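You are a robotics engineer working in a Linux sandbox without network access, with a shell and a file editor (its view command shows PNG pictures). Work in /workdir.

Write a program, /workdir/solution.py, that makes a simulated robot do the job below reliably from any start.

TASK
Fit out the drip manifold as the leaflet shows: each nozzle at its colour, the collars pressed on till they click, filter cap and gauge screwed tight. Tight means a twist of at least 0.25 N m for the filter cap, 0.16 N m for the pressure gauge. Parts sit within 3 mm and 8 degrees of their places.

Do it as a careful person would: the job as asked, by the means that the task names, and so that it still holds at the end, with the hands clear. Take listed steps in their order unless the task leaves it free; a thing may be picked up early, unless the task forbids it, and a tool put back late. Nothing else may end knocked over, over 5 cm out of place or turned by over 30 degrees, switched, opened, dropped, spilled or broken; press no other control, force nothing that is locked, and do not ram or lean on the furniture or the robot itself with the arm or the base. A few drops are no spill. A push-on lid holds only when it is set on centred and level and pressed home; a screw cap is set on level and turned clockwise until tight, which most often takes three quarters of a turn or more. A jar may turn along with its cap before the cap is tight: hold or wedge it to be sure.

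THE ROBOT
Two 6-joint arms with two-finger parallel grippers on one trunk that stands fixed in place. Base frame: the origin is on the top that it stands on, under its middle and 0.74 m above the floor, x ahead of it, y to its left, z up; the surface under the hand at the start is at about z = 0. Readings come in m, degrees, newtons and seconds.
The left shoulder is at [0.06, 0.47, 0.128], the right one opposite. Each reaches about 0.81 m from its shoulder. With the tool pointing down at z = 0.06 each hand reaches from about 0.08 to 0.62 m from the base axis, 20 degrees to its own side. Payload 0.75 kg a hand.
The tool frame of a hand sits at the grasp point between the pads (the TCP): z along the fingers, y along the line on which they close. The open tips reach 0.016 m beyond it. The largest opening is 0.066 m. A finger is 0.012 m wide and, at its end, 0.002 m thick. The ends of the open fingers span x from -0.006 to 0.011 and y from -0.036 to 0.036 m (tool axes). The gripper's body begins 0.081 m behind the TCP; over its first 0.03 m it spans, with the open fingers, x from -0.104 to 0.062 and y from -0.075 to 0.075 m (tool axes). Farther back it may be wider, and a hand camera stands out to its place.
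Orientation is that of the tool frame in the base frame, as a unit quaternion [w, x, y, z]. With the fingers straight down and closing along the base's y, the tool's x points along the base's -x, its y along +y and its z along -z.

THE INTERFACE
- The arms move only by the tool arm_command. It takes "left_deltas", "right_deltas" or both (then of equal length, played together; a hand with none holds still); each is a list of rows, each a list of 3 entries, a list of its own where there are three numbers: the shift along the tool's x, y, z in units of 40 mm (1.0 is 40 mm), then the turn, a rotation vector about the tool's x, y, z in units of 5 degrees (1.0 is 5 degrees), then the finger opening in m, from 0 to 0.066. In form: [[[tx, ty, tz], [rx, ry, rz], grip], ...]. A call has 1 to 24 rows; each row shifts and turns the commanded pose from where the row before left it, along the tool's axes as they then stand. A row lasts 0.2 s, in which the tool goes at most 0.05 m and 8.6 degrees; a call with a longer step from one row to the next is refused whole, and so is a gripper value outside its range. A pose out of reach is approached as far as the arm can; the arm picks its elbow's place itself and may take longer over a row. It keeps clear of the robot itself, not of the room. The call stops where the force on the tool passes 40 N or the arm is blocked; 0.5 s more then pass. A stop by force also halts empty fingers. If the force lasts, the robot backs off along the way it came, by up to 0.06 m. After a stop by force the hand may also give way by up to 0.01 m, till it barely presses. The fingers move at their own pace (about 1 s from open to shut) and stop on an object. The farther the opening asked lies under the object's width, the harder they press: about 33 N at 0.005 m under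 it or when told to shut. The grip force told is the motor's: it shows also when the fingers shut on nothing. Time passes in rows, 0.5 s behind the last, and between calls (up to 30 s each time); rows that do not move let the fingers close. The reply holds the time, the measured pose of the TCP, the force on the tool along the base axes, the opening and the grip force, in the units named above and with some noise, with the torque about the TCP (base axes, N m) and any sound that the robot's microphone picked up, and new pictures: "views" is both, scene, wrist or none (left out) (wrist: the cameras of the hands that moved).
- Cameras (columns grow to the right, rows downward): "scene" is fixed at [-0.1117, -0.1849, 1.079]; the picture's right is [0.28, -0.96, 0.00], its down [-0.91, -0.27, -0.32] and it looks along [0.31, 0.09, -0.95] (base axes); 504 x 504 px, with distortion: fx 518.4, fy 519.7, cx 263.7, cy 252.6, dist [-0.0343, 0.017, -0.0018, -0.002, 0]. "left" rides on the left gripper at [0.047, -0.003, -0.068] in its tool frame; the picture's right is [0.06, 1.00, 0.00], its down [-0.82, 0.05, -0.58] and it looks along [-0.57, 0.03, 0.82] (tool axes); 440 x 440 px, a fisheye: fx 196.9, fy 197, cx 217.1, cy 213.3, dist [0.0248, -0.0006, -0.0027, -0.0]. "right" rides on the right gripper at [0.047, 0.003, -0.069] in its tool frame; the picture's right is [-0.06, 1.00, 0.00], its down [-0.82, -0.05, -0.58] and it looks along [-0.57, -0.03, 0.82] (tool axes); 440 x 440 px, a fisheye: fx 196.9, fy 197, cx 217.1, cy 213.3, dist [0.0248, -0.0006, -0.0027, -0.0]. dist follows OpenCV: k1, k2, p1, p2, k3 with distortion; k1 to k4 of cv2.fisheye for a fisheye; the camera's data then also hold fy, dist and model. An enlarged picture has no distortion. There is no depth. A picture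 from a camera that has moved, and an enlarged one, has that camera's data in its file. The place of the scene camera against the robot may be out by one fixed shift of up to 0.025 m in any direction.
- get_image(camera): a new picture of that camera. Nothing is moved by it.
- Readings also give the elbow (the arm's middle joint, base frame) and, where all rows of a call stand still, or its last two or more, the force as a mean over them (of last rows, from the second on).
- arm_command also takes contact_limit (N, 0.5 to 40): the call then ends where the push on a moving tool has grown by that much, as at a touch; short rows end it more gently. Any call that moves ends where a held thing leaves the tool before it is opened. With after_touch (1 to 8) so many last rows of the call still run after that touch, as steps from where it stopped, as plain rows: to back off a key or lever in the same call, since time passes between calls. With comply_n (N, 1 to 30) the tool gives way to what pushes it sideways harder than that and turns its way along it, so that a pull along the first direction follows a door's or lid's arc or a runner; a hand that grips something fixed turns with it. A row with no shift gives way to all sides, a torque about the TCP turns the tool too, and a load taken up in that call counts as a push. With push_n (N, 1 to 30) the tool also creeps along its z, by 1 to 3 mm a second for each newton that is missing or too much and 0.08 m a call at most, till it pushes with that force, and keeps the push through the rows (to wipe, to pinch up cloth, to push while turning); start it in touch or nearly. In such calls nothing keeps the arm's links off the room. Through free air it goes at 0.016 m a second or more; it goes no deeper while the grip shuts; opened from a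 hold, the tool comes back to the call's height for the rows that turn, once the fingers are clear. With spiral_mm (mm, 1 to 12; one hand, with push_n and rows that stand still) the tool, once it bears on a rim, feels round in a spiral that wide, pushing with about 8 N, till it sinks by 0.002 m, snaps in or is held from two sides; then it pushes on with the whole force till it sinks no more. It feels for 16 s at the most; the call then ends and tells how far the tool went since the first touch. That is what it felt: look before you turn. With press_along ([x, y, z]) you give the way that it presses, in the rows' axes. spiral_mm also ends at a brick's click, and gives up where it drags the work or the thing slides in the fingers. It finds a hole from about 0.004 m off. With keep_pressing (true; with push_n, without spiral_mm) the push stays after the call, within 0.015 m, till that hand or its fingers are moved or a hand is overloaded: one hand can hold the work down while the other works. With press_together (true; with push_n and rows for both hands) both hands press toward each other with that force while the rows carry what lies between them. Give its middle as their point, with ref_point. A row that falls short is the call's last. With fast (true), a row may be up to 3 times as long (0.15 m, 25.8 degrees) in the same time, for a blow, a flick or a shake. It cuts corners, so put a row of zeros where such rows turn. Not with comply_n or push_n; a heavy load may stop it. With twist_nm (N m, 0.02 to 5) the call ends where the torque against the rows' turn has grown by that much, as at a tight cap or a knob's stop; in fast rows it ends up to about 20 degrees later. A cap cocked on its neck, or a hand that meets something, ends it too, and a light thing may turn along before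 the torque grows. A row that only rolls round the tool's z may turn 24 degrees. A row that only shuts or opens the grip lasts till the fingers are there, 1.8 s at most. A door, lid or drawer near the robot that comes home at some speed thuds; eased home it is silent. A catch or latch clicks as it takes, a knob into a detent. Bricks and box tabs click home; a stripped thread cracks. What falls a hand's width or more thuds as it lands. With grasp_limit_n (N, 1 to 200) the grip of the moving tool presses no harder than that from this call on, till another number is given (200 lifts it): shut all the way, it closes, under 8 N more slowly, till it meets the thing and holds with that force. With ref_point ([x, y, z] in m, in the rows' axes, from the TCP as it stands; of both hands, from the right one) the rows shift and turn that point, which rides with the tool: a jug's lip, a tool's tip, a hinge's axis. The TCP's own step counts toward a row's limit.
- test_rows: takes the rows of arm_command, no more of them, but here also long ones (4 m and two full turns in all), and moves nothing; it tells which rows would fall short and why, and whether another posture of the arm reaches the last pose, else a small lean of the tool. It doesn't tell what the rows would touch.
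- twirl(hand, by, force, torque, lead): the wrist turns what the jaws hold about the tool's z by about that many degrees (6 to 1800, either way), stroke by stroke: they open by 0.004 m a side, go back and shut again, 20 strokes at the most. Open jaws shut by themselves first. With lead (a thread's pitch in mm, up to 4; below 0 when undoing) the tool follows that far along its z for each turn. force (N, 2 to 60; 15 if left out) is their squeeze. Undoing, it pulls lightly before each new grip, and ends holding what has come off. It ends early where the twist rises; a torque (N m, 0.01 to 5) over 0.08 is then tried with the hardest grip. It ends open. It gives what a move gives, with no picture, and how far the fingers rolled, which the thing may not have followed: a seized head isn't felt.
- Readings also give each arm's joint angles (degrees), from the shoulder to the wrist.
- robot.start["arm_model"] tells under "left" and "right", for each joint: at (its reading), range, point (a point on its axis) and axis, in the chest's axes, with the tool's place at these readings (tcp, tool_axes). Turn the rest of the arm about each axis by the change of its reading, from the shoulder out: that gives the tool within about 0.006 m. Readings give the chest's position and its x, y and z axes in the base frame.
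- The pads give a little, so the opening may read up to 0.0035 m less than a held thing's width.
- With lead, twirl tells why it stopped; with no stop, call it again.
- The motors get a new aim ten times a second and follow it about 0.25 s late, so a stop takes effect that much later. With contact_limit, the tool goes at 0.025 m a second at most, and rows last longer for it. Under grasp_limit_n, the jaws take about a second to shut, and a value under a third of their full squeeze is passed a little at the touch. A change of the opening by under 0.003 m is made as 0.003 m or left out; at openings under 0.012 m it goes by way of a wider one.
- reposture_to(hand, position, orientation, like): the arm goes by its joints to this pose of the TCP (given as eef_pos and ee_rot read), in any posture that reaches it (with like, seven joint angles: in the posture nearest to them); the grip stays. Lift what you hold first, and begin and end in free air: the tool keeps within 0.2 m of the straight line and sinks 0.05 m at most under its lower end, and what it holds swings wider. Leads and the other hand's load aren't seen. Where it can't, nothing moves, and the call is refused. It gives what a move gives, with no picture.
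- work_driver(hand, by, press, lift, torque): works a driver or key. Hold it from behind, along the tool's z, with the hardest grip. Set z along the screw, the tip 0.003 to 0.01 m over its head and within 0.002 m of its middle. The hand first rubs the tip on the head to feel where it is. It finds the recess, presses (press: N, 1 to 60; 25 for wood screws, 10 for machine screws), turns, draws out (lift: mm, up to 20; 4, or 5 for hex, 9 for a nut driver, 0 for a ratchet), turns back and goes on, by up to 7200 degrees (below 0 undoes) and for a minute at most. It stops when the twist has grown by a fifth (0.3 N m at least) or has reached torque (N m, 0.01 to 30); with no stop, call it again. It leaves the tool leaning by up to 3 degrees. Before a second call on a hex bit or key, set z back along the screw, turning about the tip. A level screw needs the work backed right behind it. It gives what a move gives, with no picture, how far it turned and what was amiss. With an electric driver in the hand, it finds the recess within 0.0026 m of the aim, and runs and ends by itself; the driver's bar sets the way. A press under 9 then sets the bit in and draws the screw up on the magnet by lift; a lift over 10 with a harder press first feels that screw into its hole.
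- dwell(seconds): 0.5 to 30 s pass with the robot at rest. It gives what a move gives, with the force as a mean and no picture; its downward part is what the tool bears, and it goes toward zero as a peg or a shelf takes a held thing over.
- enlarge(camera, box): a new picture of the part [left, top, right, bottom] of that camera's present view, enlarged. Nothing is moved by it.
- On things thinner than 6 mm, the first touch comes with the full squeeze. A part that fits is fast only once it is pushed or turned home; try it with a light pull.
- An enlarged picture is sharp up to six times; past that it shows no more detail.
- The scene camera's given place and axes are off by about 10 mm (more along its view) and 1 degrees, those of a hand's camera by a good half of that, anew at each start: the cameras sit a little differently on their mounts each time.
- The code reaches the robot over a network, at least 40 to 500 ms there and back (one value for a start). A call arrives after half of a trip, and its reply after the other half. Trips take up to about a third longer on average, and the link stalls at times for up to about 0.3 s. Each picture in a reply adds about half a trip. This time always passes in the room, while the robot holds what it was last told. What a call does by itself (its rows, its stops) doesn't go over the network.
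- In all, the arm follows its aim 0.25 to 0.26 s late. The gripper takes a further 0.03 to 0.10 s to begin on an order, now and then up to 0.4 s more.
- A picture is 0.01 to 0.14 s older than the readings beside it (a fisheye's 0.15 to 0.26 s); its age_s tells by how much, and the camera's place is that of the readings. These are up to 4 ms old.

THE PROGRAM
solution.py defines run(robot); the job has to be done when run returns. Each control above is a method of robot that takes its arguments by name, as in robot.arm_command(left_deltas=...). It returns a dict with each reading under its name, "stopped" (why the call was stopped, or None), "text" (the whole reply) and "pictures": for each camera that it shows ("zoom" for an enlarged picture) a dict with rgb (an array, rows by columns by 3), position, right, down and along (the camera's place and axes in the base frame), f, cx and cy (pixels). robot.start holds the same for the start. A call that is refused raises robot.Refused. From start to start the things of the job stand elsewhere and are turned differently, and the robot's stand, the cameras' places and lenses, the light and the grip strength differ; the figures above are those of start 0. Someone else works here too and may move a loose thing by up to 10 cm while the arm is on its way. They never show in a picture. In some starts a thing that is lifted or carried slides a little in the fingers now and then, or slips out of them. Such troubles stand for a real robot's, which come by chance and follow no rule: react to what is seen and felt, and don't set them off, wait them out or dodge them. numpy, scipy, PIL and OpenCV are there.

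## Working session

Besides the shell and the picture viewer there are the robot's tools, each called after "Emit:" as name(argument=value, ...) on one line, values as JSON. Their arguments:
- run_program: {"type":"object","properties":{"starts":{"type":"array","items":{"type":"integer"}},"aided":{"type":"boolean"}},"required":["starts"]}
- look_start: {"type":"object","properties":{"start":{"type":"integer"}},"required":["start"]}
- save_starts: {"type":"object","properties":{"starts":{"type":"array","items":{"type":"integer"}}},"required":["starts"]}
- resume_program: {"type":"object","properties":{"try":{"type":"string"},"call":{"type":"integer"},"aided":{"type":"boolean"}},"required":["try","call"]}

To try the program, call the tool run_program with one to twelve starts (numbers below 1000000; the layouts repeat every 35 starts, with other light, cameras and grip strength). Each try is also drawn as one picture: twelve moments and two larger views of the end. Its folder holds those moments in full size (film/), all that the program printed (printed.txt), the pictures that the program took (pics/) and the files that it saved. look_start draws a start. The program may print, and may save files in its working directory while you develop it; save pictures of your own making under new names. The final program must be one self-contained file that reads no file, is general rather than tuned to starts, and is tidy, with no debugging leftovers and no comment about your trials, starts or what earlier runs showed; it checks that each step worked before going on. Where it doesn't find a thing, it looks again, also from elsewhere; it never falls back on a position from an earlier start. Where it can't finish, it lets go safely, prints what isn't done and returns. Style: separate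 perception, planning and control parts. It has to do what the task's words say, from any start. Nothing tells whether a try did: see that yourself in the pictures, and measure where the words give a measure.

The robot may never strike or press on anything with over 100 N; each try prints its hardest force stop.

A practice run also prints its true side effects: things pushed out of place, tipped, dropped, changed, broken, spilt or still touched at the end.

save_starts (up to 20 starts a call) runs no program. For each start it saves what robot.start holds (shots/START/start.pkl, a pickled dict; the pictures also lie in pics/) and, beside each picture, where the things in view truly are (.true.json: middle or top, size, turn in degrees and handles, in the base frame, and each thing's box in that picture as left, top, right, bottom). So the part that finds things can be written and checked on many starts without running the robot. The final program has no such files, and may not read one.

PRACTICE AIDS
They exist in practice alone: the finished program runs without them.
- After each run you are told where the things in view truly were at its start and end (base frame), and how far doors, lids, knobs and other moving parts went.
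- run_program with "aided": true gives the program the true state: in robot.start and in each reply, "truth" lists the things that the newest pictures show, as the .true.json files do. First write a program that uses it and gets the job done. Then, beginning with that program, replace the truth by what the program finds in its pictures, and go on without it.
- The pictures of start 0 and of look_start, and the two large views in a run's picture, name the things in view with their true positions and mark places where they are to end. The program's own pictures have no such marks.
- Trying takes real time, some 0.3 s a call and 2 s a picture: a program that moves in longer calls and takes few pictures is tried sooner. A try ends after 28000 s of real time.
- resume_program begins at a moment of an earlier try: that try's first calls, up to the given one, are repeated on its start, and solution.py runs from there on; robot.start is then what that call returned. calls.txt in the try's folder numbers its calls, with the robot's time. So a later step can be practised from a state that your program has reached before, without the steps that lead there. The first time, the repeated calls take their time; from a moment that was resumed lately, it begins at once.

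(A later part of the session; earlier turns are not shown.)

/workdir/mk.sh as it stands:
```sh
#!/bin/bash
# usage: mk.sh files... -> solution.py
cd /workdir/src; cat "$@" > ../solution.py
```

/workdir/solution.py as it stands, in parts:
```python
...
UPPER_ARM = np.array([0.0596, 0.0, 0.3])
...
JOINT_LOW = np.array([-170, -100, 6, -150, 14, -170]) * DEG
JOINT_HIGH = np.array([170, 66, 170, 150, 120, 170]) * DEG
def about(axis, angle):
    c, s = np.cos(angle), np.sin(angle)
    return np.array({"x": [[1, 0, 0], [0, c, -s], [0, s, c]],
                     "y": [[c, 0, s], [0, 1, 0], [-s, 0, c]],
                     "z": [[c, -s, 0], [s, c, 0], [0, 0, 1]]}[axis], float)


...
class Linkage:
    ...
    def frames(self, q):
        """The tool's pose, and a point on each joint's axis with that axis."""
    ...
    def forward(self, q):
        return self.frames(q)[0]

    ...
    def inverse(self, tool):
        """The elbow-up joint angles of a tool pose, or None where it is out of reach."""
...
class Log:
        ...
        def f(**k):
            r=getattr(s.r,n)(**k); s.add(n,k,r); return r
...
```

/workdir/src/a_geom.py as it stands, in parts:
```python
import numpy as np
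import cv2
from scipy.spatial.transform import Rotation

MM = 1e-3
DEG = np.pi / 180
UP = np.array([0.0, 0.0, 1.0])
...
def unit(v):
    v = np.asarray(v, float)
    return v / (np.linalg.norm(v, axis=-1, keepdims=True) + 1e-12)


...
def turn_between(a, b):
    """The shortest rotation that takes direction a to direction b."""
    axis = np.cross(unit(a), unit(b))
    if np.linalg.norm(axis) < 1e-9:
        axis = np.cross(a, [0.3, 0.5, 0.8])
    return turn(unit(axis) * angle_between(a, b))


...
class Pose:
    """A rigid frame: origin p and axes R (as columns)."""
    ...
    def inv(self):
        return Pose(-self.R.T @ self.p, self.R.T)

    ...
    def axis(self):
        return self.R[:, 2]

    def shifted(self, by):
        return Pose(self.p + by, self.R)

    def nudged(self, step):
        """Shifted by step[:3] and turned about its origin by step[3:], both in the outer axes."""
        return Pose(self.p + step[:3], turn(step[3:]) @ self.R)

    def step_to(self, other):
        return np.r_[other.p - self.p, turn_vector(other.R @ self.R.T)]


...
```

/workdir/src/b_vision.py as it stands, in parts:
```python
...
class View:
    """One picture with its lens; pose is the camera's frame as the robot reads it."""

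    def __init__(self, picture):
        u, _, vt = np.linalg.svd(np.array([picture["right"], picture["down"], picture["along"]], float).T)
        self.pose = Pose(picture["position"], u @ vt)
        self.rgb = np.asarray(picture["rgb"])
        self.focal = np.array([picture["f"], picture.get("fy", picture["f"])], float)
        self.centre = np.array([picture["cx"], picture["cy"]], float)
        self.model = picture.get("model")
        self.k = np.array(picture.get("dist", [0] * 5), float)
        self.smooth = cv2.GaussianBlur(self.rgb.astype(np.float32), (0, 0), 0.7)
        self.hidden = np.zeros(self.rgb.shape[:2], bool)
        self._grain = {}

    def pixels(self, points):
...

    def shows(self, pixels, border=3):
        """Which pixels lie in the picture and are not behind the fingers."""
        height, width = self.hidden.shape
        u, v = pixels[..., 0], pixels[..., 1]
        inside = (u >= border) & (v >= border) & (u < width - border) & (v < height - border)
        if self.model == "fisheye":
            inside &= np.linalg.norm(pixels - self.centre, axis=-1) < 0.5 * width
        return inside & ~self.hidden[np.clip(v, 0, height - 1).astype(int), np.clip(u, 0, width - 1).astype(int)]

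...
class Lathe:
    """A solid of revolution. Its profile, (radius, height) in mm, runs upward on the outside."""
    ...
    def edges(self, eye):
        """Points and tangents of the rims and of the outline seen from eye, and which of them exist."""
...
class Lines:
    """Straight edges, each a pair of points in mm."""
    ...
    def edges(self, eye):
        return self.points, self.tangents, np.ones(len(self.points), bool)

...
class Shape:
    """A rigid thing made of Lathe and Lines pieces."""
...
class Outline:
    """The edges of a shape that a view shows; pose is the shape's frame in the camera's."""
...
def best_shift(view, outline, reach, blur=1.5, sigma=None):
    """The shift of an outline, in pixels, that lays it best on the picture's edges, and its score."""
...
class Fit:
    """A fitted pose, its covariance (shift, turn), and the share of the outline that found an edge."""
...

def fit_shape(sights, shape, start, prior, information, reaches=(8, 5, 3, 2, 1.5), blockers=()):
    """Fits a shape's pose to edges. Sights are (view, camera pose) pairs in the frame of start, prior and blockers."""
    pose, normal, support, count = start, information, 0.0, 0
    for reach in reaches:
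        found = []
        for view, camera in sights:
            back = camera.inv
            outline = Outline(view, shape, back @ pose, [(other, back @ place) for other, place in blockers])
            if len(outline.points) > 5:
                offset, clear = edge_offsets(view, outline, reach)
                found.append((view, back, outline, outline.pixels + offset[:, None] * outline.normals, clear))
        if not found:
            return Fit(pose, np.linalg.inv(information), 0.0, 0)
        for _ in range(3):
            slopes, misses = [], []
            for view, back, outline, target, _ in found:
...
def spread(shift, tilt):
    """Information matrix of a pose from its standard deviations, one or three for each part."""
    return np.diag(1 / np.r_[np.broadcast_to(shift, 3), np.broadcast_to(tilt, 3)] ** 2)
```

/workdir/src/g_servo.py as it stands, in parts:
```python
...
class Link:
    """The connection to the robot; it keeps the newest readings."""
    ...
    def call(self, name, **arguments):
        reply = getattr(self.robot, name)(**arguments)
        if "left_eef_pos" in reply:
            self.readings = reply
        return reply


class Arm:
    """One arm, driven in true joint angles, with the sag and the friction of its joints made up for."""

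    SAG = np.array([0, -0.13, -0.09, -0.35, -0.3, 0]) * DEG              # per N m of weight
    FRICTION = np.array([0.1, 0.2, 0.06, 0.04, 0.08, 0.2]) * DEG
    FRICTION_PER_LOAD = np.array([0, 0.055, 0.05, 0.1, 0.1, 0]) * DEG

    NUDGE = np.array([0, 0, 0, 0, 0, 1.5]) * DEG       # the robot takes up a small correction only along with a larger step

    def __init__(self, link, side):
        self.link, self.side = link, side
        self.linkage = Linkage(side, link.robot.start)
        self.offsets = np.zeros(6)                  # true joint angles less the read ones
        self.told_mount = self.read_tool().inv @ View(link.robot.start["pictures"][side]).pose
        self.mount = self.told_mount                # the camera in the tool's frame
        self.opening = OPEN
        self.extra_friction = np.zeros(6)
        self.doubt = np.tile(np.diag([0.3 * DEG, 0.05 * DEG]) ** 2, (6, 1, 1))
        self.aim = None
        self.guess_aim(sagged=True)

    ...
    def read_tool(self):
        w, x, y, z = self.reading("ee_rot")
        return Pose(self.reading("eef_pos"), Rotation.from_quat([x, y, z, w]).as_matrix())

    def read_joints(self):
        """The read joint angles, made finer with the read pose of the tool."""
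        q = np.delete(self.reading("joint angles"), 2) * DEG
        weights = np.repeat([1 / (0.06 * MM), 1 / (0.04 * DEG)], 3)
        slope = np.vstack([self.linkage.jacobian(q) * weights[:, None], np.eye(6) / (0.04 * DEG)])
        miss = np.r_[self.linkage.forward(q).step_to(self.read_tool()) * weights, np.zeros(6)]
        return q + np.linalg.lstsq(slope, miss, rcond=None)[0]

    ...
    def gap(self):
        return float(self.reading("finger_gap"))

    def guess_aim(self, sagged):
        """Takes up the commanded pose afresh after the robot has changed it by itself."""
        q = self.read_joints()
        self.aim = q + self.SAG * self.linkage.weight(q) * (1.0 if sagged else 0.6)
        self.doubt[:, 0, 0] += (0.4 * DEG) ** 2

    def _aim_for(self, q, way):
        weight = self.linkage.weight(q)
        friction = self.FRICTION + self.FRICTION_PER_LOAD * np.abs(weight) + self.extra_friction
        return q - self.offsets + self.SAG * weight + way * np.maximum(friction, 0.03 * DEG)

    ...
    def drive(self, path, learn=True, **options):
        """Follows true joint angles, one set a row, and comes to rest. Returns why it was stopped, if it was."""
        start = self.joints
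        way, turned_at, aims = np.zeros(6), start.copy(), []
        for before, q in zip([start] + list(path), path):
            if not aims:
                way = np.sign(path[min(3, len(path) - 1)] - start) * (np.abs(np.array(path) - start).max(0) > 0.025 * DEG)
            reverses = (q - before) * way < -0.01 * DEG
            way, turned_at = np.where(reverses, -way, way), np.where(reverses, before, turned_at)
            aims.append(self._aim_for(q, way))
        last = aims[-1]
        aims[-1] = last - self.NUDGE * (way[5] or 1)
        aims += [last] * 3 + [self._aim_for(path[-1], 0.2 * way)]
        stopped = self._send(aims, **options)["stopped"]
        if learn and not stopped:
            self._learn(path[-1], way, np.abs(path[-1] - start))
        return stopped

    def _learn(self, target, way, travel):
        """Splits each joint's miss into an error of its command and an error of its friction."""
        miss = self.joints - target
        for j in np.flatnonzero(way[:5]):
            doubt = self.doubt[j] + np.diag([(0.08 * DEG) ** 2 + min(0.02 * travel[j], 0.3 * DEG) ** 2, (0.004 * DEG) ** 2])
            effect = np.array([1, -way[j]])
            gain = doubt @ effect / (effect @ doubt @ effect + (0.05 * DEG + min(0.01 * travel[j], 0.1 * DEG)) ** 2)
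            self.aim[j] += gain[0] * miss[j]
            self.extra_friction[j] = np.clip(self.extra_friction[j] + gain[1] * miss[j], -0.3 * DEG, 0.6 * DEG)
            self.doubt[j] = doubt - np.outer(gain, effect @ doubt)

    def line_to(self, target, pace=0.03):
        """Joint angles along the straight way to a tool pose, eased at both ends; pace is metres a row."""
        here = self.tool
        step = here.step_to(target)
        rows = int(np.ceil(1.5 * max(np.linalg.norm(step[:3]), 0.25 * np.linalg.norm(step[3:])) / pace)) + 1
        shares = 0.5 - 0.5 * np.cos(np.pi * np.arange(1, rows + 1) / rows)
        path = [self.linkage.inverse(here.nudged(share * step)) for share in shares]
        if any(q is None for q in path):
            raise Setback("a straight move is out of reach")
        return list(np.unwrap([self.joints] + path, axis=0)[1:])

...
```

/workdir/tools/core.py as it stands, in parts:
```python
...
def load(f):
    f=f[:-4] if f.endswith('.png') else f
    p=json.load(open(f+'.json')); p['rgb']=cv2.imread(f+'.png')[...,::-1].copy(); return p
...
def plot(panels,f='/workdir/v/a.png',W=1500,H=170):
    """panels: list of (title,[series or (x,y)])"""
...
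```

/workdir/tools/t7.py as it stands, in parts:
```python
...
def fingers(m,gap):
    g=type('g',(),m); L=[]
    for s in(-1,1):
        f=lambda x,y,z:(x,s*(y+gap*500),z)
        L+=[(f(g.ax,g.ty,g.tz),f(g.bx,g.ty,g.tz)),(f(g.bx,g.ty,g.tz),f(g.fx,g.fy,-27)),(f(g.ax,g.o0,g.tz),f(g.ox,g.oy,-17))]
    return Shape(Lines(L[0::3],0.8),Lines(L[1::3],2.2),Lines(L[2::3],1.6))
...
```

View /workdir/v/a.png

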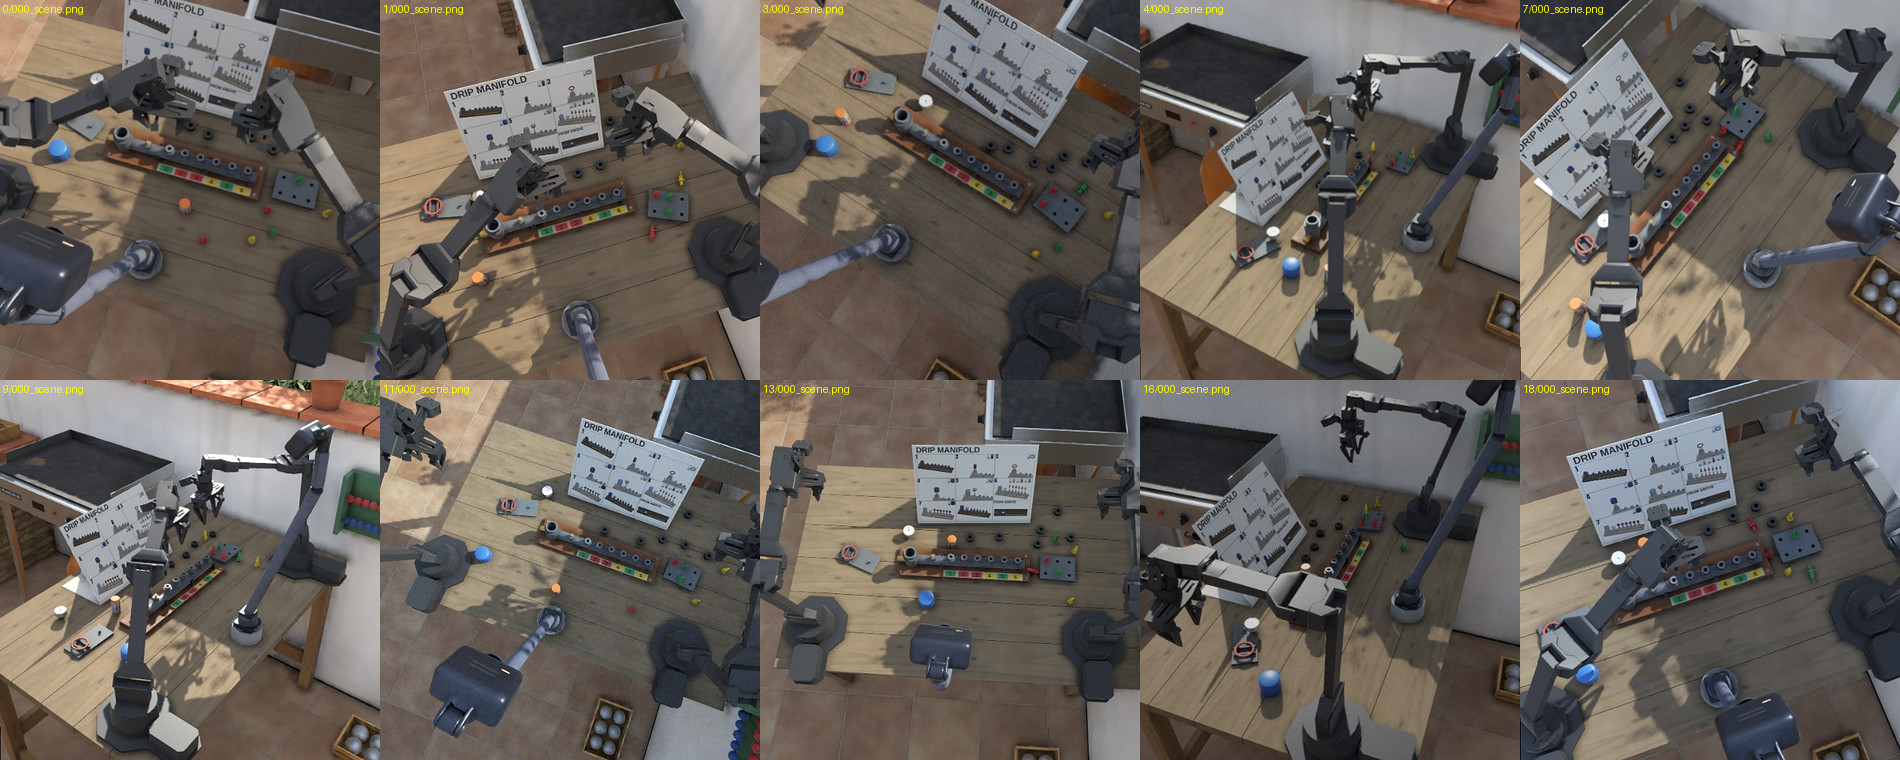

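```bash
cd /workdir
python - <<'E'
import pickle,numpy as np
for s in range(20):
    d=pickle.load(open(f'shots/{s}/start.pkl','rb')); print(s,d['left_eef_pos'],d['left_joint angles'][:4],d['right_eef_pos'],d['right_joint angles'][:4]) if s%2 or s in(4,16) else 0
s=open('src/b_vision.py').read()
s=s.replace('''def fit_shape(sights, shape, start, prior, information, reaches=(8, 5, 3, 2, 1.5), blockers=()):
    """Fits a shape's pose to edges. Sights are (view, camera pose) pairs in the frame of start, prior and blockers."""
    pose, normal, support, count = start, information, 0.0, 0
    for reach in reaches:
        found = []
        for view, camera in sights:
            back = camera.inv
''','''def fit_shape(views, shape, start, information, reaches=(8, 5, 3, 2, 1.5), blockers=(), prior=None):
    """Fits a shape's pose to the edges in some views; blockers are (shape, pose) pairs that may hide it."""
    pose, prior, normal, support, count = start, prior or start, information, 0.0, 0
    for reach in reaches:
        found = []
        for view in views:
            back = view.pose.inv
''')
s=s.replace('''    """One picture with its lens; pose is the camera's frame as the robot reads it."""''','''    """One picture with its lens; pose is the camera's frame."""''')
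s=s.replace('''    def shows(self''','''    def project(self, points):
        return self.pixels(self.pose.inv(points))

    def at_height(self, pixels, height):
        """Where the rays of pixels meet a level plane; those that never do end far away."""
        rays = self.rays(pixels) @ self.pose.R.T
        return self.pose.p + rays * (height - self.pose.p[2]) / np.minimum(rays[..., 2:], -0.02)

    def scale_at(self, point):
        """Pixels a metre, across the line of sight, at a point."""
        ahead = self.pose.inv(point)
        across = turn_between(UP, ahead).T[:2] * 1e-4
        return np.sqrt(abs(np.linalg.det(self.pixels(ahead + across) - self.pixels(ahead)))) / 1e-4

    def placed(self, pose):
        """The same picture with its camera at another pose."""
        other = copy.copy(self)
        other.pose = pose
        return other

    def shows(self''')
s=s.replace('''        self.hidden = np.zeros''','''        self.hsv = cv2.cvtColor(self.smooth / 255, cv2.COLOR_RGB2HSV)
        self.hidden = np.zeros''')
open('src/b_vision.py','w').write(s)
s=open('src/a_geom.py').read()
s=s.replace("import numpy as np\nimport cv2\nfrom scipy.spatial.transform import Rotation","import copy\n\nimport cv2\nimport numpy as np\nfrom scipy.optimize import least_squares\nfrom scipy.spatial.transform import Rotation")
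open('src/a_geom.py','w').write(s)
s=open('src/g_servo.py').read()
a=s.index("    def _learn"); b=s.index("    def line_to")
s=s[:a]+'''    def _learn(self, target, way):
        """What a moved joint has missed is taken as an error in the idea of its command."""
        moved = (way != 0) & (np.arange(6) < 5)
        self.aim = self.aim + 0.7 * moved * np.clip(self.joints - target, -1.5 * DEG, 1.5 * DEG)

'''+s[b:]
s=s.replace("self._learn(path[-1], way, np.abs(path[-1] - start))","self._learn(path[-1], way)")
s=s.replace("        self.extra_friction = np.zeros(6)\n","").replace(" + self.extra_friction","").replace("        self.doubt[:, 0, 0] += (0.4 * DEG) ** 2\n","")
s=s.replace("        self.doubt = np.tile(np.diag([0.3 * DEG, 0.05 * DEG]) ** 2, (6, 1, 1))\n","")
s=s.replace("[0.1, 0.2, 0.06, 0.04, 0.08, 0.2]","[0.1, 0.2, 0.03, 0.04, 0.05, 0.2]").replace("np.maximum(friction, 0.03 * DEG)","friction")
s=s.replace('''    def read_joints(self):
        """The read joint angles, made finer with the read pose of the tool."""''','''    def read_joints(self, tool=None):
        """The read joint angles, made finer with a read pose of the tool."""''').replace("step_to(self.read_tool()) * weights","step_to(tool or self.read_tool()) * weights")
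s=s.replace('''    def guess_aim(''','''    def look(self, box=None):
        """A picture from this hand's camera, enlarged to a box if one is given, placed as truly as is known."""
        if box is None:
            view = View(self.link.call("get_image", camera=self.side)["pictures"][self.side])
        else:
            view = View(self.link.call("enlarge", camera=self.side, box=[int(edge) for edge in box])["pictures"]["zoom"])
        view.read_joints, view.gap = self.read_joints(view.pose @ self.told_mount.inv), self.gap
        return self.place(view)

    def place(self, view):
        view.tool = self.linkage.forward(view.read_joints + self.offsets)
        view.pose = view.tool @ self.mount
        hide_fingers(view, self.mount)
        return view

    def guess_aim(''')
s=s.replace('''        self.told_mount = self.read_tool().inv @ View(link.robot.start["pictures"][side]).pose
''','''        self.lens = View(link.robot.start["pictures"][side])
        self.told_mount = self.read_tool().inv @ self.lens.pose
''')
open('src/g_servo.py','w').write(s)
E
cat > src/d_models.py <<'E'


# ----------------------------------------------------------------------------
# What the things look like (sizes in mm)
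# ----------------------------------------------------------------------------

def at(x=0.0, y=0.0, z=0.0):
    return Pose(np.array([x, y, z]) * MM)


# The manifold's frame lies on the table under its pipe, between outlets 3 and 4; y runs toward the filter.
PLATE = 14.0
OUTLET_Y = 115.0 - 46.0 * np.arange(6)
STUD_Y, HOUSING_Y = 177.8, 254.4
LABEL_FIELDS = np.array([(-40.1, y, PLATE) for y in OUTLET_Y]) * MM


def manifold_shape():
    corners = [(-53.6, -164.8, PLATE), (53.6, -164.8, PLATE), (53.6, 305.1, PLATE), (-53.6, 305.1, PLATE)]
    label = [((-27.7, -140.3, PLATE), (-27.7, 140.3, PLATE))]
    label += [((-53, y, PLATE), (-27.7, y, PLATE)) for y in (-140.3, 140.3)]
    for y in OUTLET_Y:
        label += [((x, y - 16, PLATE), (x, y + 16, PLATE)) for x in (-49.55, -30.7)]
        label += [((-46.5, y + end, PLATE), (-33.7, y + end, PLATE)) for end in (-18.75, 18.75)]
    outlets = [Lathe([(11, 40), (11, 53.5), (14.4, 53.5), (14.4, 62.5), (11.1, 62.5), (11.1, 71.4), (4.85, 71.4),
                      (4.85, 50), (0, 50)], rims=[2, 3, 5, 6], walls=[2, 4], pose=at(y=y), around=32) for y in OUTLET_Y]
    stud = Lathe([(11, 40), (11, 63.8), (4.7, 63.8), (4.7, 73.8), (0, 73.8)], rims=[1], walls=[0], pose=at(y=STUD_Y), around=32)
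    housing = Lathe([(23.6, PLATE), (23.6, 52.2), (26.7, 52.2), (26.7, 73.2), (20.9, 73.2), (20.9, 89.8), (15.9, 89.8),
                     (15.9, 40), (0, 40)], rims=[0, 2, 3, 5, 6], walls=[0, 2, 4], pose=at(y=HOUSING_Y), around=64)
    pipe = Lathe([(0, -142), (16.4, -142), (16.4, 235), (0, 235)], rims=[], walls=[1],
                 pose=Pose([0, 0, 33.4 * MM], about("x", -np.pi / 2)))
    return Shape(Lines(list(zip(corners, np.roll(corners, 1, 0))), 12), Lines(label, 3.5), *outlets, stud, housing, pipe)


MANIFOLD = manifold_shape()

# Cuts through a finger, in the tool's frame: z, least and most x, least and most y beyond half the gap.
FINGER = np.array([[16.5, -1.3, 8.7, 0, 1.7], [-17, -13.3, 15.3, 3.3, 16.7], [-45, -23.4, 21, 6.1, 25], [-58, -28, 24, 7.4, 26]])


def finger_points(gap, side, step=6.0):
    """Points on the skin of one finger."""
    points = []
    for z in np.linspace(FINGER[0, 0], FINGER[-1, 0], int(np.ptp(FINGER[:, 0]) / step) + 1):
        x0, x1, y0, y1 = (np.interp(-z, -FINGER[:, 0], column) for column in FINGER[:, 1:].T)
        points += [(x, side * (y + gap / 2 / MM), z) for y in (y0, y1) for x in np.linspace(x0, x1, int((x1 - x0) / 12) + 2)]
    return np.array(points) * MM


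def fingers_shape(gap):
    half, sides = gap / 2 / MM, (-1, 1)
    tips = [((8.66, s * half, 16.6), (-1.32, s * half, 16.6)) for s in sides]
    inner = [((-1.32, s * half, 16.6), (-16.92, s * (half + 4.3), -27)) for s in sides]
    outer = [((8.66, s * (half + 1.68), 16.6), (15.34, s * (half + 16.72), -17)) for s in sides]
    return Shape(Lines(tips, 0.8), Lines(inner, 2.2), Lines(outer, 1.6))
E
cat > src/e_calib.py <<'E'


# ----------------------------------------------------------------------------
# Perception: colours, the manifold, and where the hands truly are
# ----------------------------------------------------------------------------

# Middle and half width of the hue, in degrees, and the least saturation.
COLOURS = {"red": (-3, 10, 0.42), "yellow": (51, 11, 0.42), "green": (140, 25, 0.33)}


def has_colour(hsv, name):
    hue, width, saturation = COLOURS[name]
    return (np.abs((hsv[..., 0] - hue + 180) % 360 - 180) < width) & (hsv[..., 1] > saturation) & (hsv[..., 2] > 0.06)


def hide_fingers(view, mount):
    mask = np.zeros(view.hidden.shape, np.uint8)
    for side in (-1, 1):
        ahead = mount.inv(finger_points(view.gap, side))
        outline = np.clip(view.pixels(ahead[ahead[:, 2] > 0.005]), -3000, 3000).round().astype(np.int32)
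        cv2.fillConvexPoly(mask, cv2.convexHull(outline), 1)
    if view.model == "fisheye":
        mask[int(0.85 * len(mask)):] = 1
    view.hidden = cv2.dilate(mask, disc(2 + view.focal[0] / 200)) > 0
    view.forget()


def disc(radius):
    return cv2.getStructuringElement(cv2.MORPH_ELLIPSE, (2 * int(round(radius)) + 1,) * 2)


def blobs(view, mask, height):
    """The patches of a mask as if they lay at a height: middle pixel, place and area in square mm."""
    _, _, stats, middles = cv2.connectedComponentsWithStats((mask & ~view.hidden).astype(np.uint8))
    sizes, middles = stats[1:, cv2.CC_STAT_AREA], middles[1:]
    places = view.at_height(middles, height)
    cell = np.cross(view.at_height(middles + [1, 0], height) - places, view.at_height(middles + [0, 1], height) - places)
    return [blob for blob, size in zip(zip(middles, places, sizes * np.abs(cell[:, 2]) / MM ** 2), sizes) if size >= 5]


def label_pose(view):
    """The manifold's pose from the row of six coloured fields on its label, or None."""
    fields = [blob for name in NOZZLE_COLOURS for blob in blobs(view, has_colour(view.hsv, name), PLATE * MM)
              if 250 < blob[2] < 1300]
    places, rows = np.array([field[1] for field in fields]), []
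    for first in places:
        for last in places:
            if first[1] > last[1] and 0.8 < np.linalg.norm(first - last) / (np.ptp(OUTLET_Y) * MM) < 1.25:
                gaps = np.linalg.norm(np.linspace(first, last, 6)[:, None] - places, axis=-1)
                rows.append((gaps.min(1).max(), list(gaps.argmin(1))))
    if not rows or min(rows)[0] > 9 * MM:
        return None
    row = min(rows)[1]
    along = places[row[0]] - places[row[-1]]
    level = about("z", np.arctan2(-along[0], along[1]))
    guess = Pose(places[row].mean(0) - level @ LABEL_FIELDS.mean(0), level)
    pixels = np.array([fields[i][0] for i in row])
    step = least_squares(lambda s: np.r_[(view.project(guess.nudged(s)(LABEL_FIELDS)) - pixels).ravel(),
                                         s[:3] / 0.03, s[3:] / (3 * DEG)], np.zeros(6)).x
    return guess.nudged(step)


def shifted_to_edges(view, shape, pose, reach, blockers=(), blur=1.5, sigma=None):
    """A pose swung about the camera so that the shape's outline lies best on the edges, with the score."""
    back = view.pose.inv
    outline = Outline(view, shape, back @ pose, [(other, back @ place) for other, place in blockers])
    if len(outline.points) < 12:
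        return pose, 0.0
    shift, score = best_shift(view, outline, reach, blur, sigma)
    middle = np.median(outline.pixels, axis=0)
    return view.pose @ Pose(R=turn_between(view.rays(middle), view.rays(middle + shift))) @ back @ pose, score


def find_manifold(wide, close, expected):
    """Fits the manifold to a fisheye picture and an enlarged one from the same place."""
    guesses = [label_pose(wide)]
    if expected is not None:
        guesses.append(shifted_to_edges(wide, MANIFOLD, expected, 25)[0])
    loose = spread(0.02, 5 * DEG)
    fits = [fit_shape([wide], MANIFOLD, guess, loose, (6, 4, 3, 2)) for guess in guesses if guess is not None]
    if not fits:
        return None
    fit = fit_shape([wide, close], MANIFOLD, max(fits, key=lambda f: f.support).pose, loose, (4, 3, 2, 1.5))
    return fit if fit.support > 0.55 and fit.count > 300 else None


def find_mount(views, told):
    """The camera's frame in the tool's, from the fingers in pictures with one and the same opening."""
    shape, sights = fingers_shape(views[0].gap), [view.placed(Pose()) for view in views]
    for sight in sights:
        sight.hidden = np.zeros_like(sight.hidden)
        sight.forget()
    loose = spread(8 * MM, 0.7 * DEG)
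    starts = [shifted_to_edges(sight, shape, told.inv.shifted([0, 0, depth]), 0.15 * sight.focal[0])
              for sight in sights[:4] for depth in (-0.007, 0, 0.007)]
    fits = [fit_shape(sights, shape, start, loose, (5, 3, 2, 1.5), prior=told.inv)
            for start, _ in sorted(starts, key=lambda item: -item[1])[:4]]
    return max(fits, key=lambda fit: fit.support)


def calibrate(arms, sightings, fingers, bench):
    """Finds the manifold's place and each arm's joint offsets and camera mount, and returns the first.

    A sighting is (arm, read joints, the manifold's pose in the camera's frame); fingers holds each arm's Fit.
    """
    def unpack(x):
        return (Pose([x[0], x[1], 0], about("z", x[2])),
                {arm: (part[:6], arm.told_mount.nudged(part[6:])) for arm, part in zip(arms, x[3:].reshape(-1, 12))})

    def misses(x):
        place, builds = unpack(x)
        found = [x[3:] / np.tile(np.r_[np.array([1, 1, 1, 4, 4, 4]) * DEG, [8 * MM] * 3, [0.7 * DEG] * 3], len(arms))]
        for arm, joints, seen in sightings:
            offsets, mount = builds[arm]
            step = arm.linkage.forward(joints + offsets).step_to(place @ seen.inv @ mount.inv)
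            found.append(step / np.repeat([0.6 * MM, 0.2 * DEG], 3))
        for arm, fit in fingers.items():
            root = np.linalg.cholesky(np.linalg.inv(fit.covariance + np.linalg.inv(spread(0.2 * MM, 0.15 * DEG))))
            found.append(root.T @ fit.pose.step_to(builds[arm][1].inv))
        return np.concatenate(found)

    start = np.r_[bench.p[:2], np.arctan2(bench.R[1, 0], bench.R[0, 0]), np.zeros(12 * len(arms))]
    rough = least_squares(misses, start, loss="soft_l1", x_scale=0.01, max_nfev=25).x
    solution = least_squares(misses, rough, loss="cauchy", f_scale=2, x_scale=0.01, max_nfev=15)
    place, builds = unpack(solution.x)
    for arm in arms:
        arm.offsets, arm.mount = builds[arm]
    errors = solution.fun[12 * len(arms):][:6 * len(sightings)].reshape(-1, 6)
    return place, np.sqrt(np.mean(errors ** 2, axis=1))
E
python - <<'E'
s=open('/workdir/src/b_vision.py').read()
s=s.replace('''        self._grain = {}
''','''        self.tool = self.read_joints = self.gap = None          # the hand that carried the camera
        self._grain = {}

    def forget(self):
        """Drops what was worked out with the present mask."""
        self._grain = {}
''',1)
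open('/workdir/src/b_vision.py','w').write(s)
s=open('/workdir/src/d_models.py').read()
s=s.replace("PLATE = 14.0\n","PLATE = 14.0\nNOZZLE_COLOURS = (\"red\", \"yellow\", \"green\")\n")
open('/workdir/src/d_models.py','w').write(s)
E
cat > src/f_plan.py <<'E'


# ----------------------------------------------------------------------------
# Planning: keeping clear of things
# ----------------------------------------------------------------------------

class Solid:
    """A box about the origin of a pose, grown by a radius in its x and y."""

    def __init__(self, pose, half, radius=0.0):
        self.pose, self.half, self.radius = pose, np.array(half, float), radius


def box(frame, x, y, z):
    """A box from its spans, in mm, in a frame."""
    spans = np.array([x, y, z], float) * MM
    return Solid(frame @ Pose(spans.mean(1)), np.ptp(spans, axis=1) / 2)


def post(frame, radius, low, high):
    """A cylinder, in mm, about the z of a frame."""
    return Solid(frame @ at(z=(low + high) / 2), [0, 0, (high - low) / 2 * MM], radius * MM)


class Obstacles:
    def __init__(self, solids):
        backs = [solid.pose.inv for solid in solids]
        self.turns, self.shifts = np.array([b.R.T for b in backs]), np.array([b.p for b in backs])[:, None]
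        self.halves = np.array([solid.half for solid in solids])[:, None]
        self.radii = np.array([solid.radius for solid in solids])[:, None]

    def _distances(self, points, which):
        over = np.abs(points @ self.turns[which] + self.shifts[which]) - self.halves[which]

        def joined(a, b):
            return np.hypot(np.maximum(a, 0), np.maximum(b, 0)) + np.minimum(np.maximum(a, b), 0)
        return joined(joined(over[..., 0], over[..., 1]) - self.radii[which], over[..., 2])

    def clearance(self, balls, enough=0.04):
        """The least gap between the solids and some balls, which are rows of x, y, z and radius."""
        middle = balls[:, :3].mean(0)
        size = (np.linalg.norm(balls[:, :3] - middle, axis=1) + balls[:, 3]).max()
        near = np.flatnonzero(self._distances(middle[None], slice(None))[:, 0] < size + enough)
        return min(enough, (self._distances(balls[:, :3], near) - balls[:, 3]).min()) if len(near) else enough


def balls_along(a, b, radius):
    count = int(np.ceil(np.linalg.norm(np.subtract(b, a)) / (0.8 * radius))) + 1
    return np.c_[np.linspace(a, b, count), np.full(count, radius)]


# Behind the fingers: the rail, the wrist, the hand's camera and the housing opposite to it.
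HAND_BALLS = np.vstack([balls_along((x, -68, -93), (x, 68, -93), 20) for x in (-13, 13)]
                       + [balls_along((0, 0, -115), (0, 0, -200), 44), balls_along((52, 0, -74), (28, 0, -84), 17)]
                       + [balls_along((x, -9, z), (x, 9, z), 24) for x, z in ((-60, -112), (-86, -102), (-84, -128))]) * MM


class Body:
    """An arm as balls, with its fingers at some opening and with what it carries (balls in the tool's frame)."""

    def __init__(self, linkage, gap, load=np.zeros((0, 4))):
        self.linkage = linkage
        skin = np.vstack([finger_points(gap, side) for side in (-1, 1)])
        carriages = [balls_along((-12 * MM, y, -0.067), (12 * MM, y, -0.067), 17 * MM)
                     for y in np.array([-1, 1]) * (gap / 2 + 14 * MM)]
        self.hand = np.vstack([np.c_[skin, np.zeros(len(skin))], HAND_BALLS, load] + carriages)

    def hand_clearance(self, tool, obstacles):
        return obstacles.clearance(np.c_[tool(self.hand[:, :3]), self.hand[:, 3]])

    def clearance(self, q, obstacles):
        tool, (shoulder, _, elbow, wrist, _, _), _ = self.linkage.frames(q)
        corner = shoulder + about("z", self.linkage.sign * q[0]) @ about("y", q[1]) @ (UPPER_ARM * UP)
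        links = np.vstack([balls_along(0.55 * shoulder + 0.45 * corner, corner, 0.03), balls_along(elbow, wrist, 0.042)])
        return min(self.hand_clearance(tool, obstacles), obstacles.clearance(links))


def within_limits(q, spare=2 * DEG):
    return q is not None and bool(np.all((q > JOINT_LOW + spare) & (q < JOINT_HIGH - spare)))


def joint_line(linkage, a, b, step):
    """Joint angles from just after a to b, so close that no part of the hand goes much more than a step."""
    move = linkage.forward(a).step_to(linkage.forward(b))
    length = max(np.linalg.norm(move[:3]), 0.5 * np.abs(b - a)[:2].max(), 0.2 * np.abs(b - a)[2:5].max(), 0.12 * abs(b - a)[5])
    return list(np.linspace(a, b, int(np.ceil(length / step)) + 1)[1:])


def plan_route(body, start, goal, obstacles, margin=0.02):
    """Corner points, in joint angles, of a clear way from start to goal; None where none is found."""
    linkage = body.linkage
    ends = [(linkage.forward(q).p, body.clearance(q, obstacles)) for q in (start, goal)]

    def clear(a, b):
        for q in joint_line(linkage, a, b, 0.015):
            place = linkage.forward(q).p
            needed = min([margin] + [gap - 1.5 * MM + 0.15 * np.linalg.norm(place - end) for end, gap in ends])
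            if body.clearance(q, obstacles) < needed:
                return False
        return True

    def raised(q, rise, outward=0.0):
        tool = linkage.forward(q)
        lifted = linkage.inverse(tool.shifted(rise * UP + outward * unit((tool.p - linkage.shoulder) * [1, 1, 0])))
        return lifted if within_limits(lifted) and np.abs(lifted - q).max() < 1.2 else None

    def options():
        yield []
        for rise in (0.04, 0.08, 0.13):
            yield [raised((start + goal) / 2, rise)]
            for outward in (0.0, -0.04, 0.05):
                first, last = raised(start, rise, outward), raised(goal, rise, outward)
                yield from ([first], [last], [first, last])
        chance = np.random.default_rng(0)
        for _ in range(120):
            yield [raised(start + share * (goal - start), chance.uniform(0.02, 0.2), chance.uniform(-0.12, 0.12))
                   for share in np.sort(chance.uniform(0, 1, 2)) ** chance.choice([0.3, 1, 3])]

    for corners in options():
        if all(corner is not None for corner in corners):
            route = [start] + corners + [goal]
            if all(clear(a, b) for a, b in zip(route, route[1:])):
                return route
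    return None


def timed(linkage, route, pace):
    """One set of joint angles for each row along a route, easing in and out; pace is metres a row."""
    dense = np.array([route[0]] + [q for a, b in zip(route, route[1:]) for q in joint_line(linkage, a, b, pace / 8)])
    rows = int(np.ceil(len(dense) / 8)) + 2
    speed = np.minimum(1, np.minimum(np.arange(1, rows + 1) / 2.5, np.arange(rows, 0, -1) / 3.5))
    return [dense[i] for i in np.round(np.cumsum(speed) / speed.sum() * (len(dense) - 1)).astype(int)]


def room_solids(bench):
    """The table, the camera's pole, the arms' feet, and the wall with its rack beside the bench."""
    solids = [box(Pose(), (-900, 1500), (-1200, 1200), (-100, 0)), post(Pose(), 55, 0, 110), box(Pose(), (-300, 30), (-35, 35), (0, 900))]
    for y in (-470, 470):
        solids += [post(at(60, y), 108, 0, 14), post(at(60, y), 78, 0, 90)]
    if bench is not None:
        solids += [box(bench, (-900, 900), (-700, -540), (0, 900)), box(bench, (-900, -325), (-700, -459), (146, 384))]
    return solids


def manifold_solids(bench):
    return ([box(bench, (-54, 54), (-165, 305), (0, 15)), box(bench, (-17, 17), (-146, 315), (14, 50)),
             post(bench @ at(y=STUD_Y), 11.5, 40, 64), post(bench @ at(y=STUD_Y), 5, 60, 75),
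             post(bench @ at(y=HOUSING_Y), 27, 14, 73.2), post(bench @ at(y=HOUSING_Y), 21, 70, 90)]
            + [post(bench @ at(y=y), radius, 40, top) for y in OUTLET_Y for radius, top in ((14.5, 62.5), (11.1, 71.4))])
E
```

```text
1 [0.2877, 0.0252, 0.2491] [62.9, 36.3, 0.0, 31.3] [0.3413, -0.2401, 0.251] [39.3, 1.4, 0.0, 84.0]
3 [0.3968, 0.4702, 0.2781] [0.0, -3.1, 0.0, 84.1] [0.3746, -0.3784, 0.2835] [16.2, -4.5, 0.0, 84.7]
4 [0.2858, 0.0417, 0.2759] [62.2, 34.5, 0.0, 29.0] [0.3312, -0.2535, 0.2514] [38.6, -1.7, 0.0, 87.7]
5 [0.3006, 0.4703, 0.3193] [-0.2, -19.4, 0.0, 92.3] [0.3039, -0.2867, 0.3245] [36.9, -7.2, 0.0, 79.5]
7 [0.3432, 0.0811, 0.2495] [53.9, 29.0, 0.0, 44.1] [0.2703, -0.2286, 0.3146] [49.0, -4.7, 0.0, 78.7]
9 [0.2877, 0.0228, 0.249] [63.0, 37.3, 0.0, 29.4] [0.2981, -0.1893, 0.2505] [49.8, 2.5, 0.0, 82.8]
11 [0.3008, 0.4695, 0.3251] [0.2, -19.1, 0.0, 90.9] [0.2869, -0.4122, 0.3629] [14.2, -17.5, 0.0, 81.7]
13 [0.397, 0.4694, 0.2868] [0.2, -2.8, 0.0, 82.1] [0.3792, -0.4672, 0.293] [0.6, -5.9, 0.0, 84.4]
15 [0.3464, 0.0673, 0.2485] [54.6, 33.8, 0.0, 36.0] [0.3039, -0.2861, 0.2969] [36.9, -8.4, 0.0, 86.3]
16 [0.3961, 0.4699, 0.2448] [0.1, -3.9, 0.0, 91.4] [0.328, -0.4558, 0.2516] [3.0, -16.5, 0.0, 102.9]
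17 [0.3005, 0.4696, 0.314] [0.2, -19.7, 0.0, 93.6] [0.3636, -0.4222, 0.3181] [9.0, -7.0, 0.0, 80.6]
19 [0.3484, 0.0562, 0.2485] [55.1, 39.0, 0.0, 26.4] [0.3499, -0.2279, 0.2504] [39.8, 4.4, 0.0, 80.4]
```

```bash
cd /workdir; cat > tools/al.py <<'E'
import json,pickle,glob,sys,os,time
exec(open('/workdir/tools/core.py').read())
for _f in 'c_kin d_models e_calib e_parts f_plan f_grasp g_servo h_job'.split():
    if os.path.exists(f'/workdir/src/{_f}.py'): exec(compile(open(f'/workdir/src/{_f}.py').read(),f'/workdir/src/{_f}.py','exec'))
E
cd tools; python - <<'E'
from al import *
for s in range(20):
    d=pickle.load(open(f'../shots/{s}/start.pkl','rb')); r=type('r',(),{'start':d})
    o=[]
    for h in('left','right'):
        a=Arm(Link(r),h); o+=[a.told_mount.p*1e3,a.told_mount.axis.round(2),a.lens.focal[0].round(),a.lens.centre.round(),a.lens.model,a.lens.rgb.shape[0]]
    print(s,*o)
E
```

```text
0 [ 46.837  -3.262 -69.686] [-0.57  0.03  0.82] 197.0 [217. 213.] fisheye 440 [ 45.83    3.302 -67.871] [-0.57 -0.03  0.82] 197.0 [217. 213.] fisheye 440
1 [ 47.141  -2.465 -69.571] [-0.57  0.03  0.82] 197.0 [217. 213.] fisheye 440 [ 49.24    2.133 -66.733] [-0.57 -0.04  0.82] 197.0 [217. 213.] fisheye 440
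2 [ 47.435  -3.061 -69.342] [-0.57  0.03  0.82] 197.0 [217. 213.] fisheye 440 [ 46.743   1.521 -67.747] [-0.57 -0.03  0.82] 197.0 [217. 213.] fisheye 440
3 [ 47.06   -3.247 -69.154] [-0.57  0.03  0.82] 197.0 [217. 213.] fisheye 440 [ 46.187   3.255 -67.976] [-0.57 -0.04  0.82] 197.0 [217. 213.] fisheye 440
4 [ 47.836  -3.111 -69.468] [-0.57  0.04  0.82] 197.0 [217. 213.] fisheye 440 [ 46.671   1.778 -67.648] [-0.57 -0.04  0.82] 197.0 [217. 213.] fisheye 440
5 [ 46.938  -3.04  -69.536] [-0.57  0.04  0.82] 197.0 [217. 213.] fisheye 440 [ 46.473   3.584 -67.861] [-0.57 -0.03  0.82] 197.0 [217. 213.] fisheye 440
6 [ 47.299  -2.513 -69.157] [-0.57  0.04  0.82] 197.0 [217. 213.] fisheye 440 [ 47.343   2.209 -68.348] [-0.57 -0.03  0.82] 197.0 [217. 213.] fisheye 440
7 [ 47.243  -2.556 -69.159] [-0.57  0.04  0.82] 197.0 [217. 213.] fisheye 440 [ 47.403   2.476 -68.051] [-0.57 -0.03  0.82] 197.0 [217. 213.] fisheye 440
8 [ 47.498  -2.772 -69.367] [-0.57  0.03  0.82] 197.0 [217. 213.] fisheye 440 [ 46.843   2.022 -67.651] [-0.58 -0.04  0.82] 197.0 [217. 213.] fisheye 440
9 [ 47.335  -3.07  -69.379] [-0.58  0.03  0.82] 197.0 [217. 213.] fisheye 440 [ 46.223   3.259 -67.875] [-0.57 -0.04  0.82] 197.0 [217. 213.] fisheye 440
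10 [ 46.699  -2.608 -69.262] [-0.57  0.04  0.82] 197.0 [217. 213.] fisheye 440 [ 47.613   2.749 -67.957] [-0.57 -0.03  0.82] 197.0 [217. 213.] fisheye 440
11 [ 47.49   -3.055 -69.335] [-0.57  0.03  0.82] 197.0 [217. 213.] fisheye 440 [ 46.18    2.2   -67.742] [-0.57 -0.03  0.82] 197.0 [217. 213.] fisheye 440
12 [ 46.727  -2.993 -69.144] [-0.57  0.04  0.82] 197.0 [217. 213.] fisheye 440 [ 47.209   3.176 -68.258] [-0.57 -0.03  0.82] 197.0 [217. 213.] fisheye 440
13 [ 47.474  -3.161 -69.249] [-0.57  0.03  0.82] 197.0 [217. 213.] fisheye 440 [ 46.657   2.063 -68.058] [-0.57 -0.03  0.82] 197.0 [217. 213.] fisheye 440
14 [ 46.446  -2.41  -69.47 ] [-0.57  0.03  0.82] 197.0 [217. 213.] fisheye 440 [ 47.62    3.741 -67.752] [-0.57 -0.03  0.82] 197.0 [217. 213.] fisheye 440
15 [ 47.476  -2.81  -69.273] [-0.57  0.04  0.82] 197.0 [217. 213.] fisheye 440 [ 47.574   2.079 -68.041] [-0.57 -0.03  0.82] 197.0 [217. 213.] fisheye 440
16 [ 47.167  -2.408 -69.456] [-0.57  0.03  0.82] 197.0 [217. 213.] fisheye 440 [ 47.954   2.736 -67.83 ] [-0.57 -0.04  0.82] 197.0 [217. 213.] fisheye 440
17 [ 47.257  -2.642 -69.15 ] [-0.57  0.04  0.82] 197.0 [217. 213.] fisheye 440 [ 48.611   2.93  -67.334] [-0.57 -0.03  0.82] 197.0 [217. 213.] fisheye 440
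18 [ 47.239  -2.668 -69.474] [-0.57  0.04  0.82] 197.0 [217. 213.] fisheye 440 [ 46.911   2.022 -67.938] [-0.57 -0.03  0.82] 197.0 [217. 213.] fisheye 440
19 [ 46.981  -2.363 -69.578] [-0.57  0.03  0.82] 197.0 [217. 213.] fisheye 440 [ 48.242   2.946 -67.856] [-0.57 -0.04  0.82] 197.0 [217. 213.] fisheye 440
```

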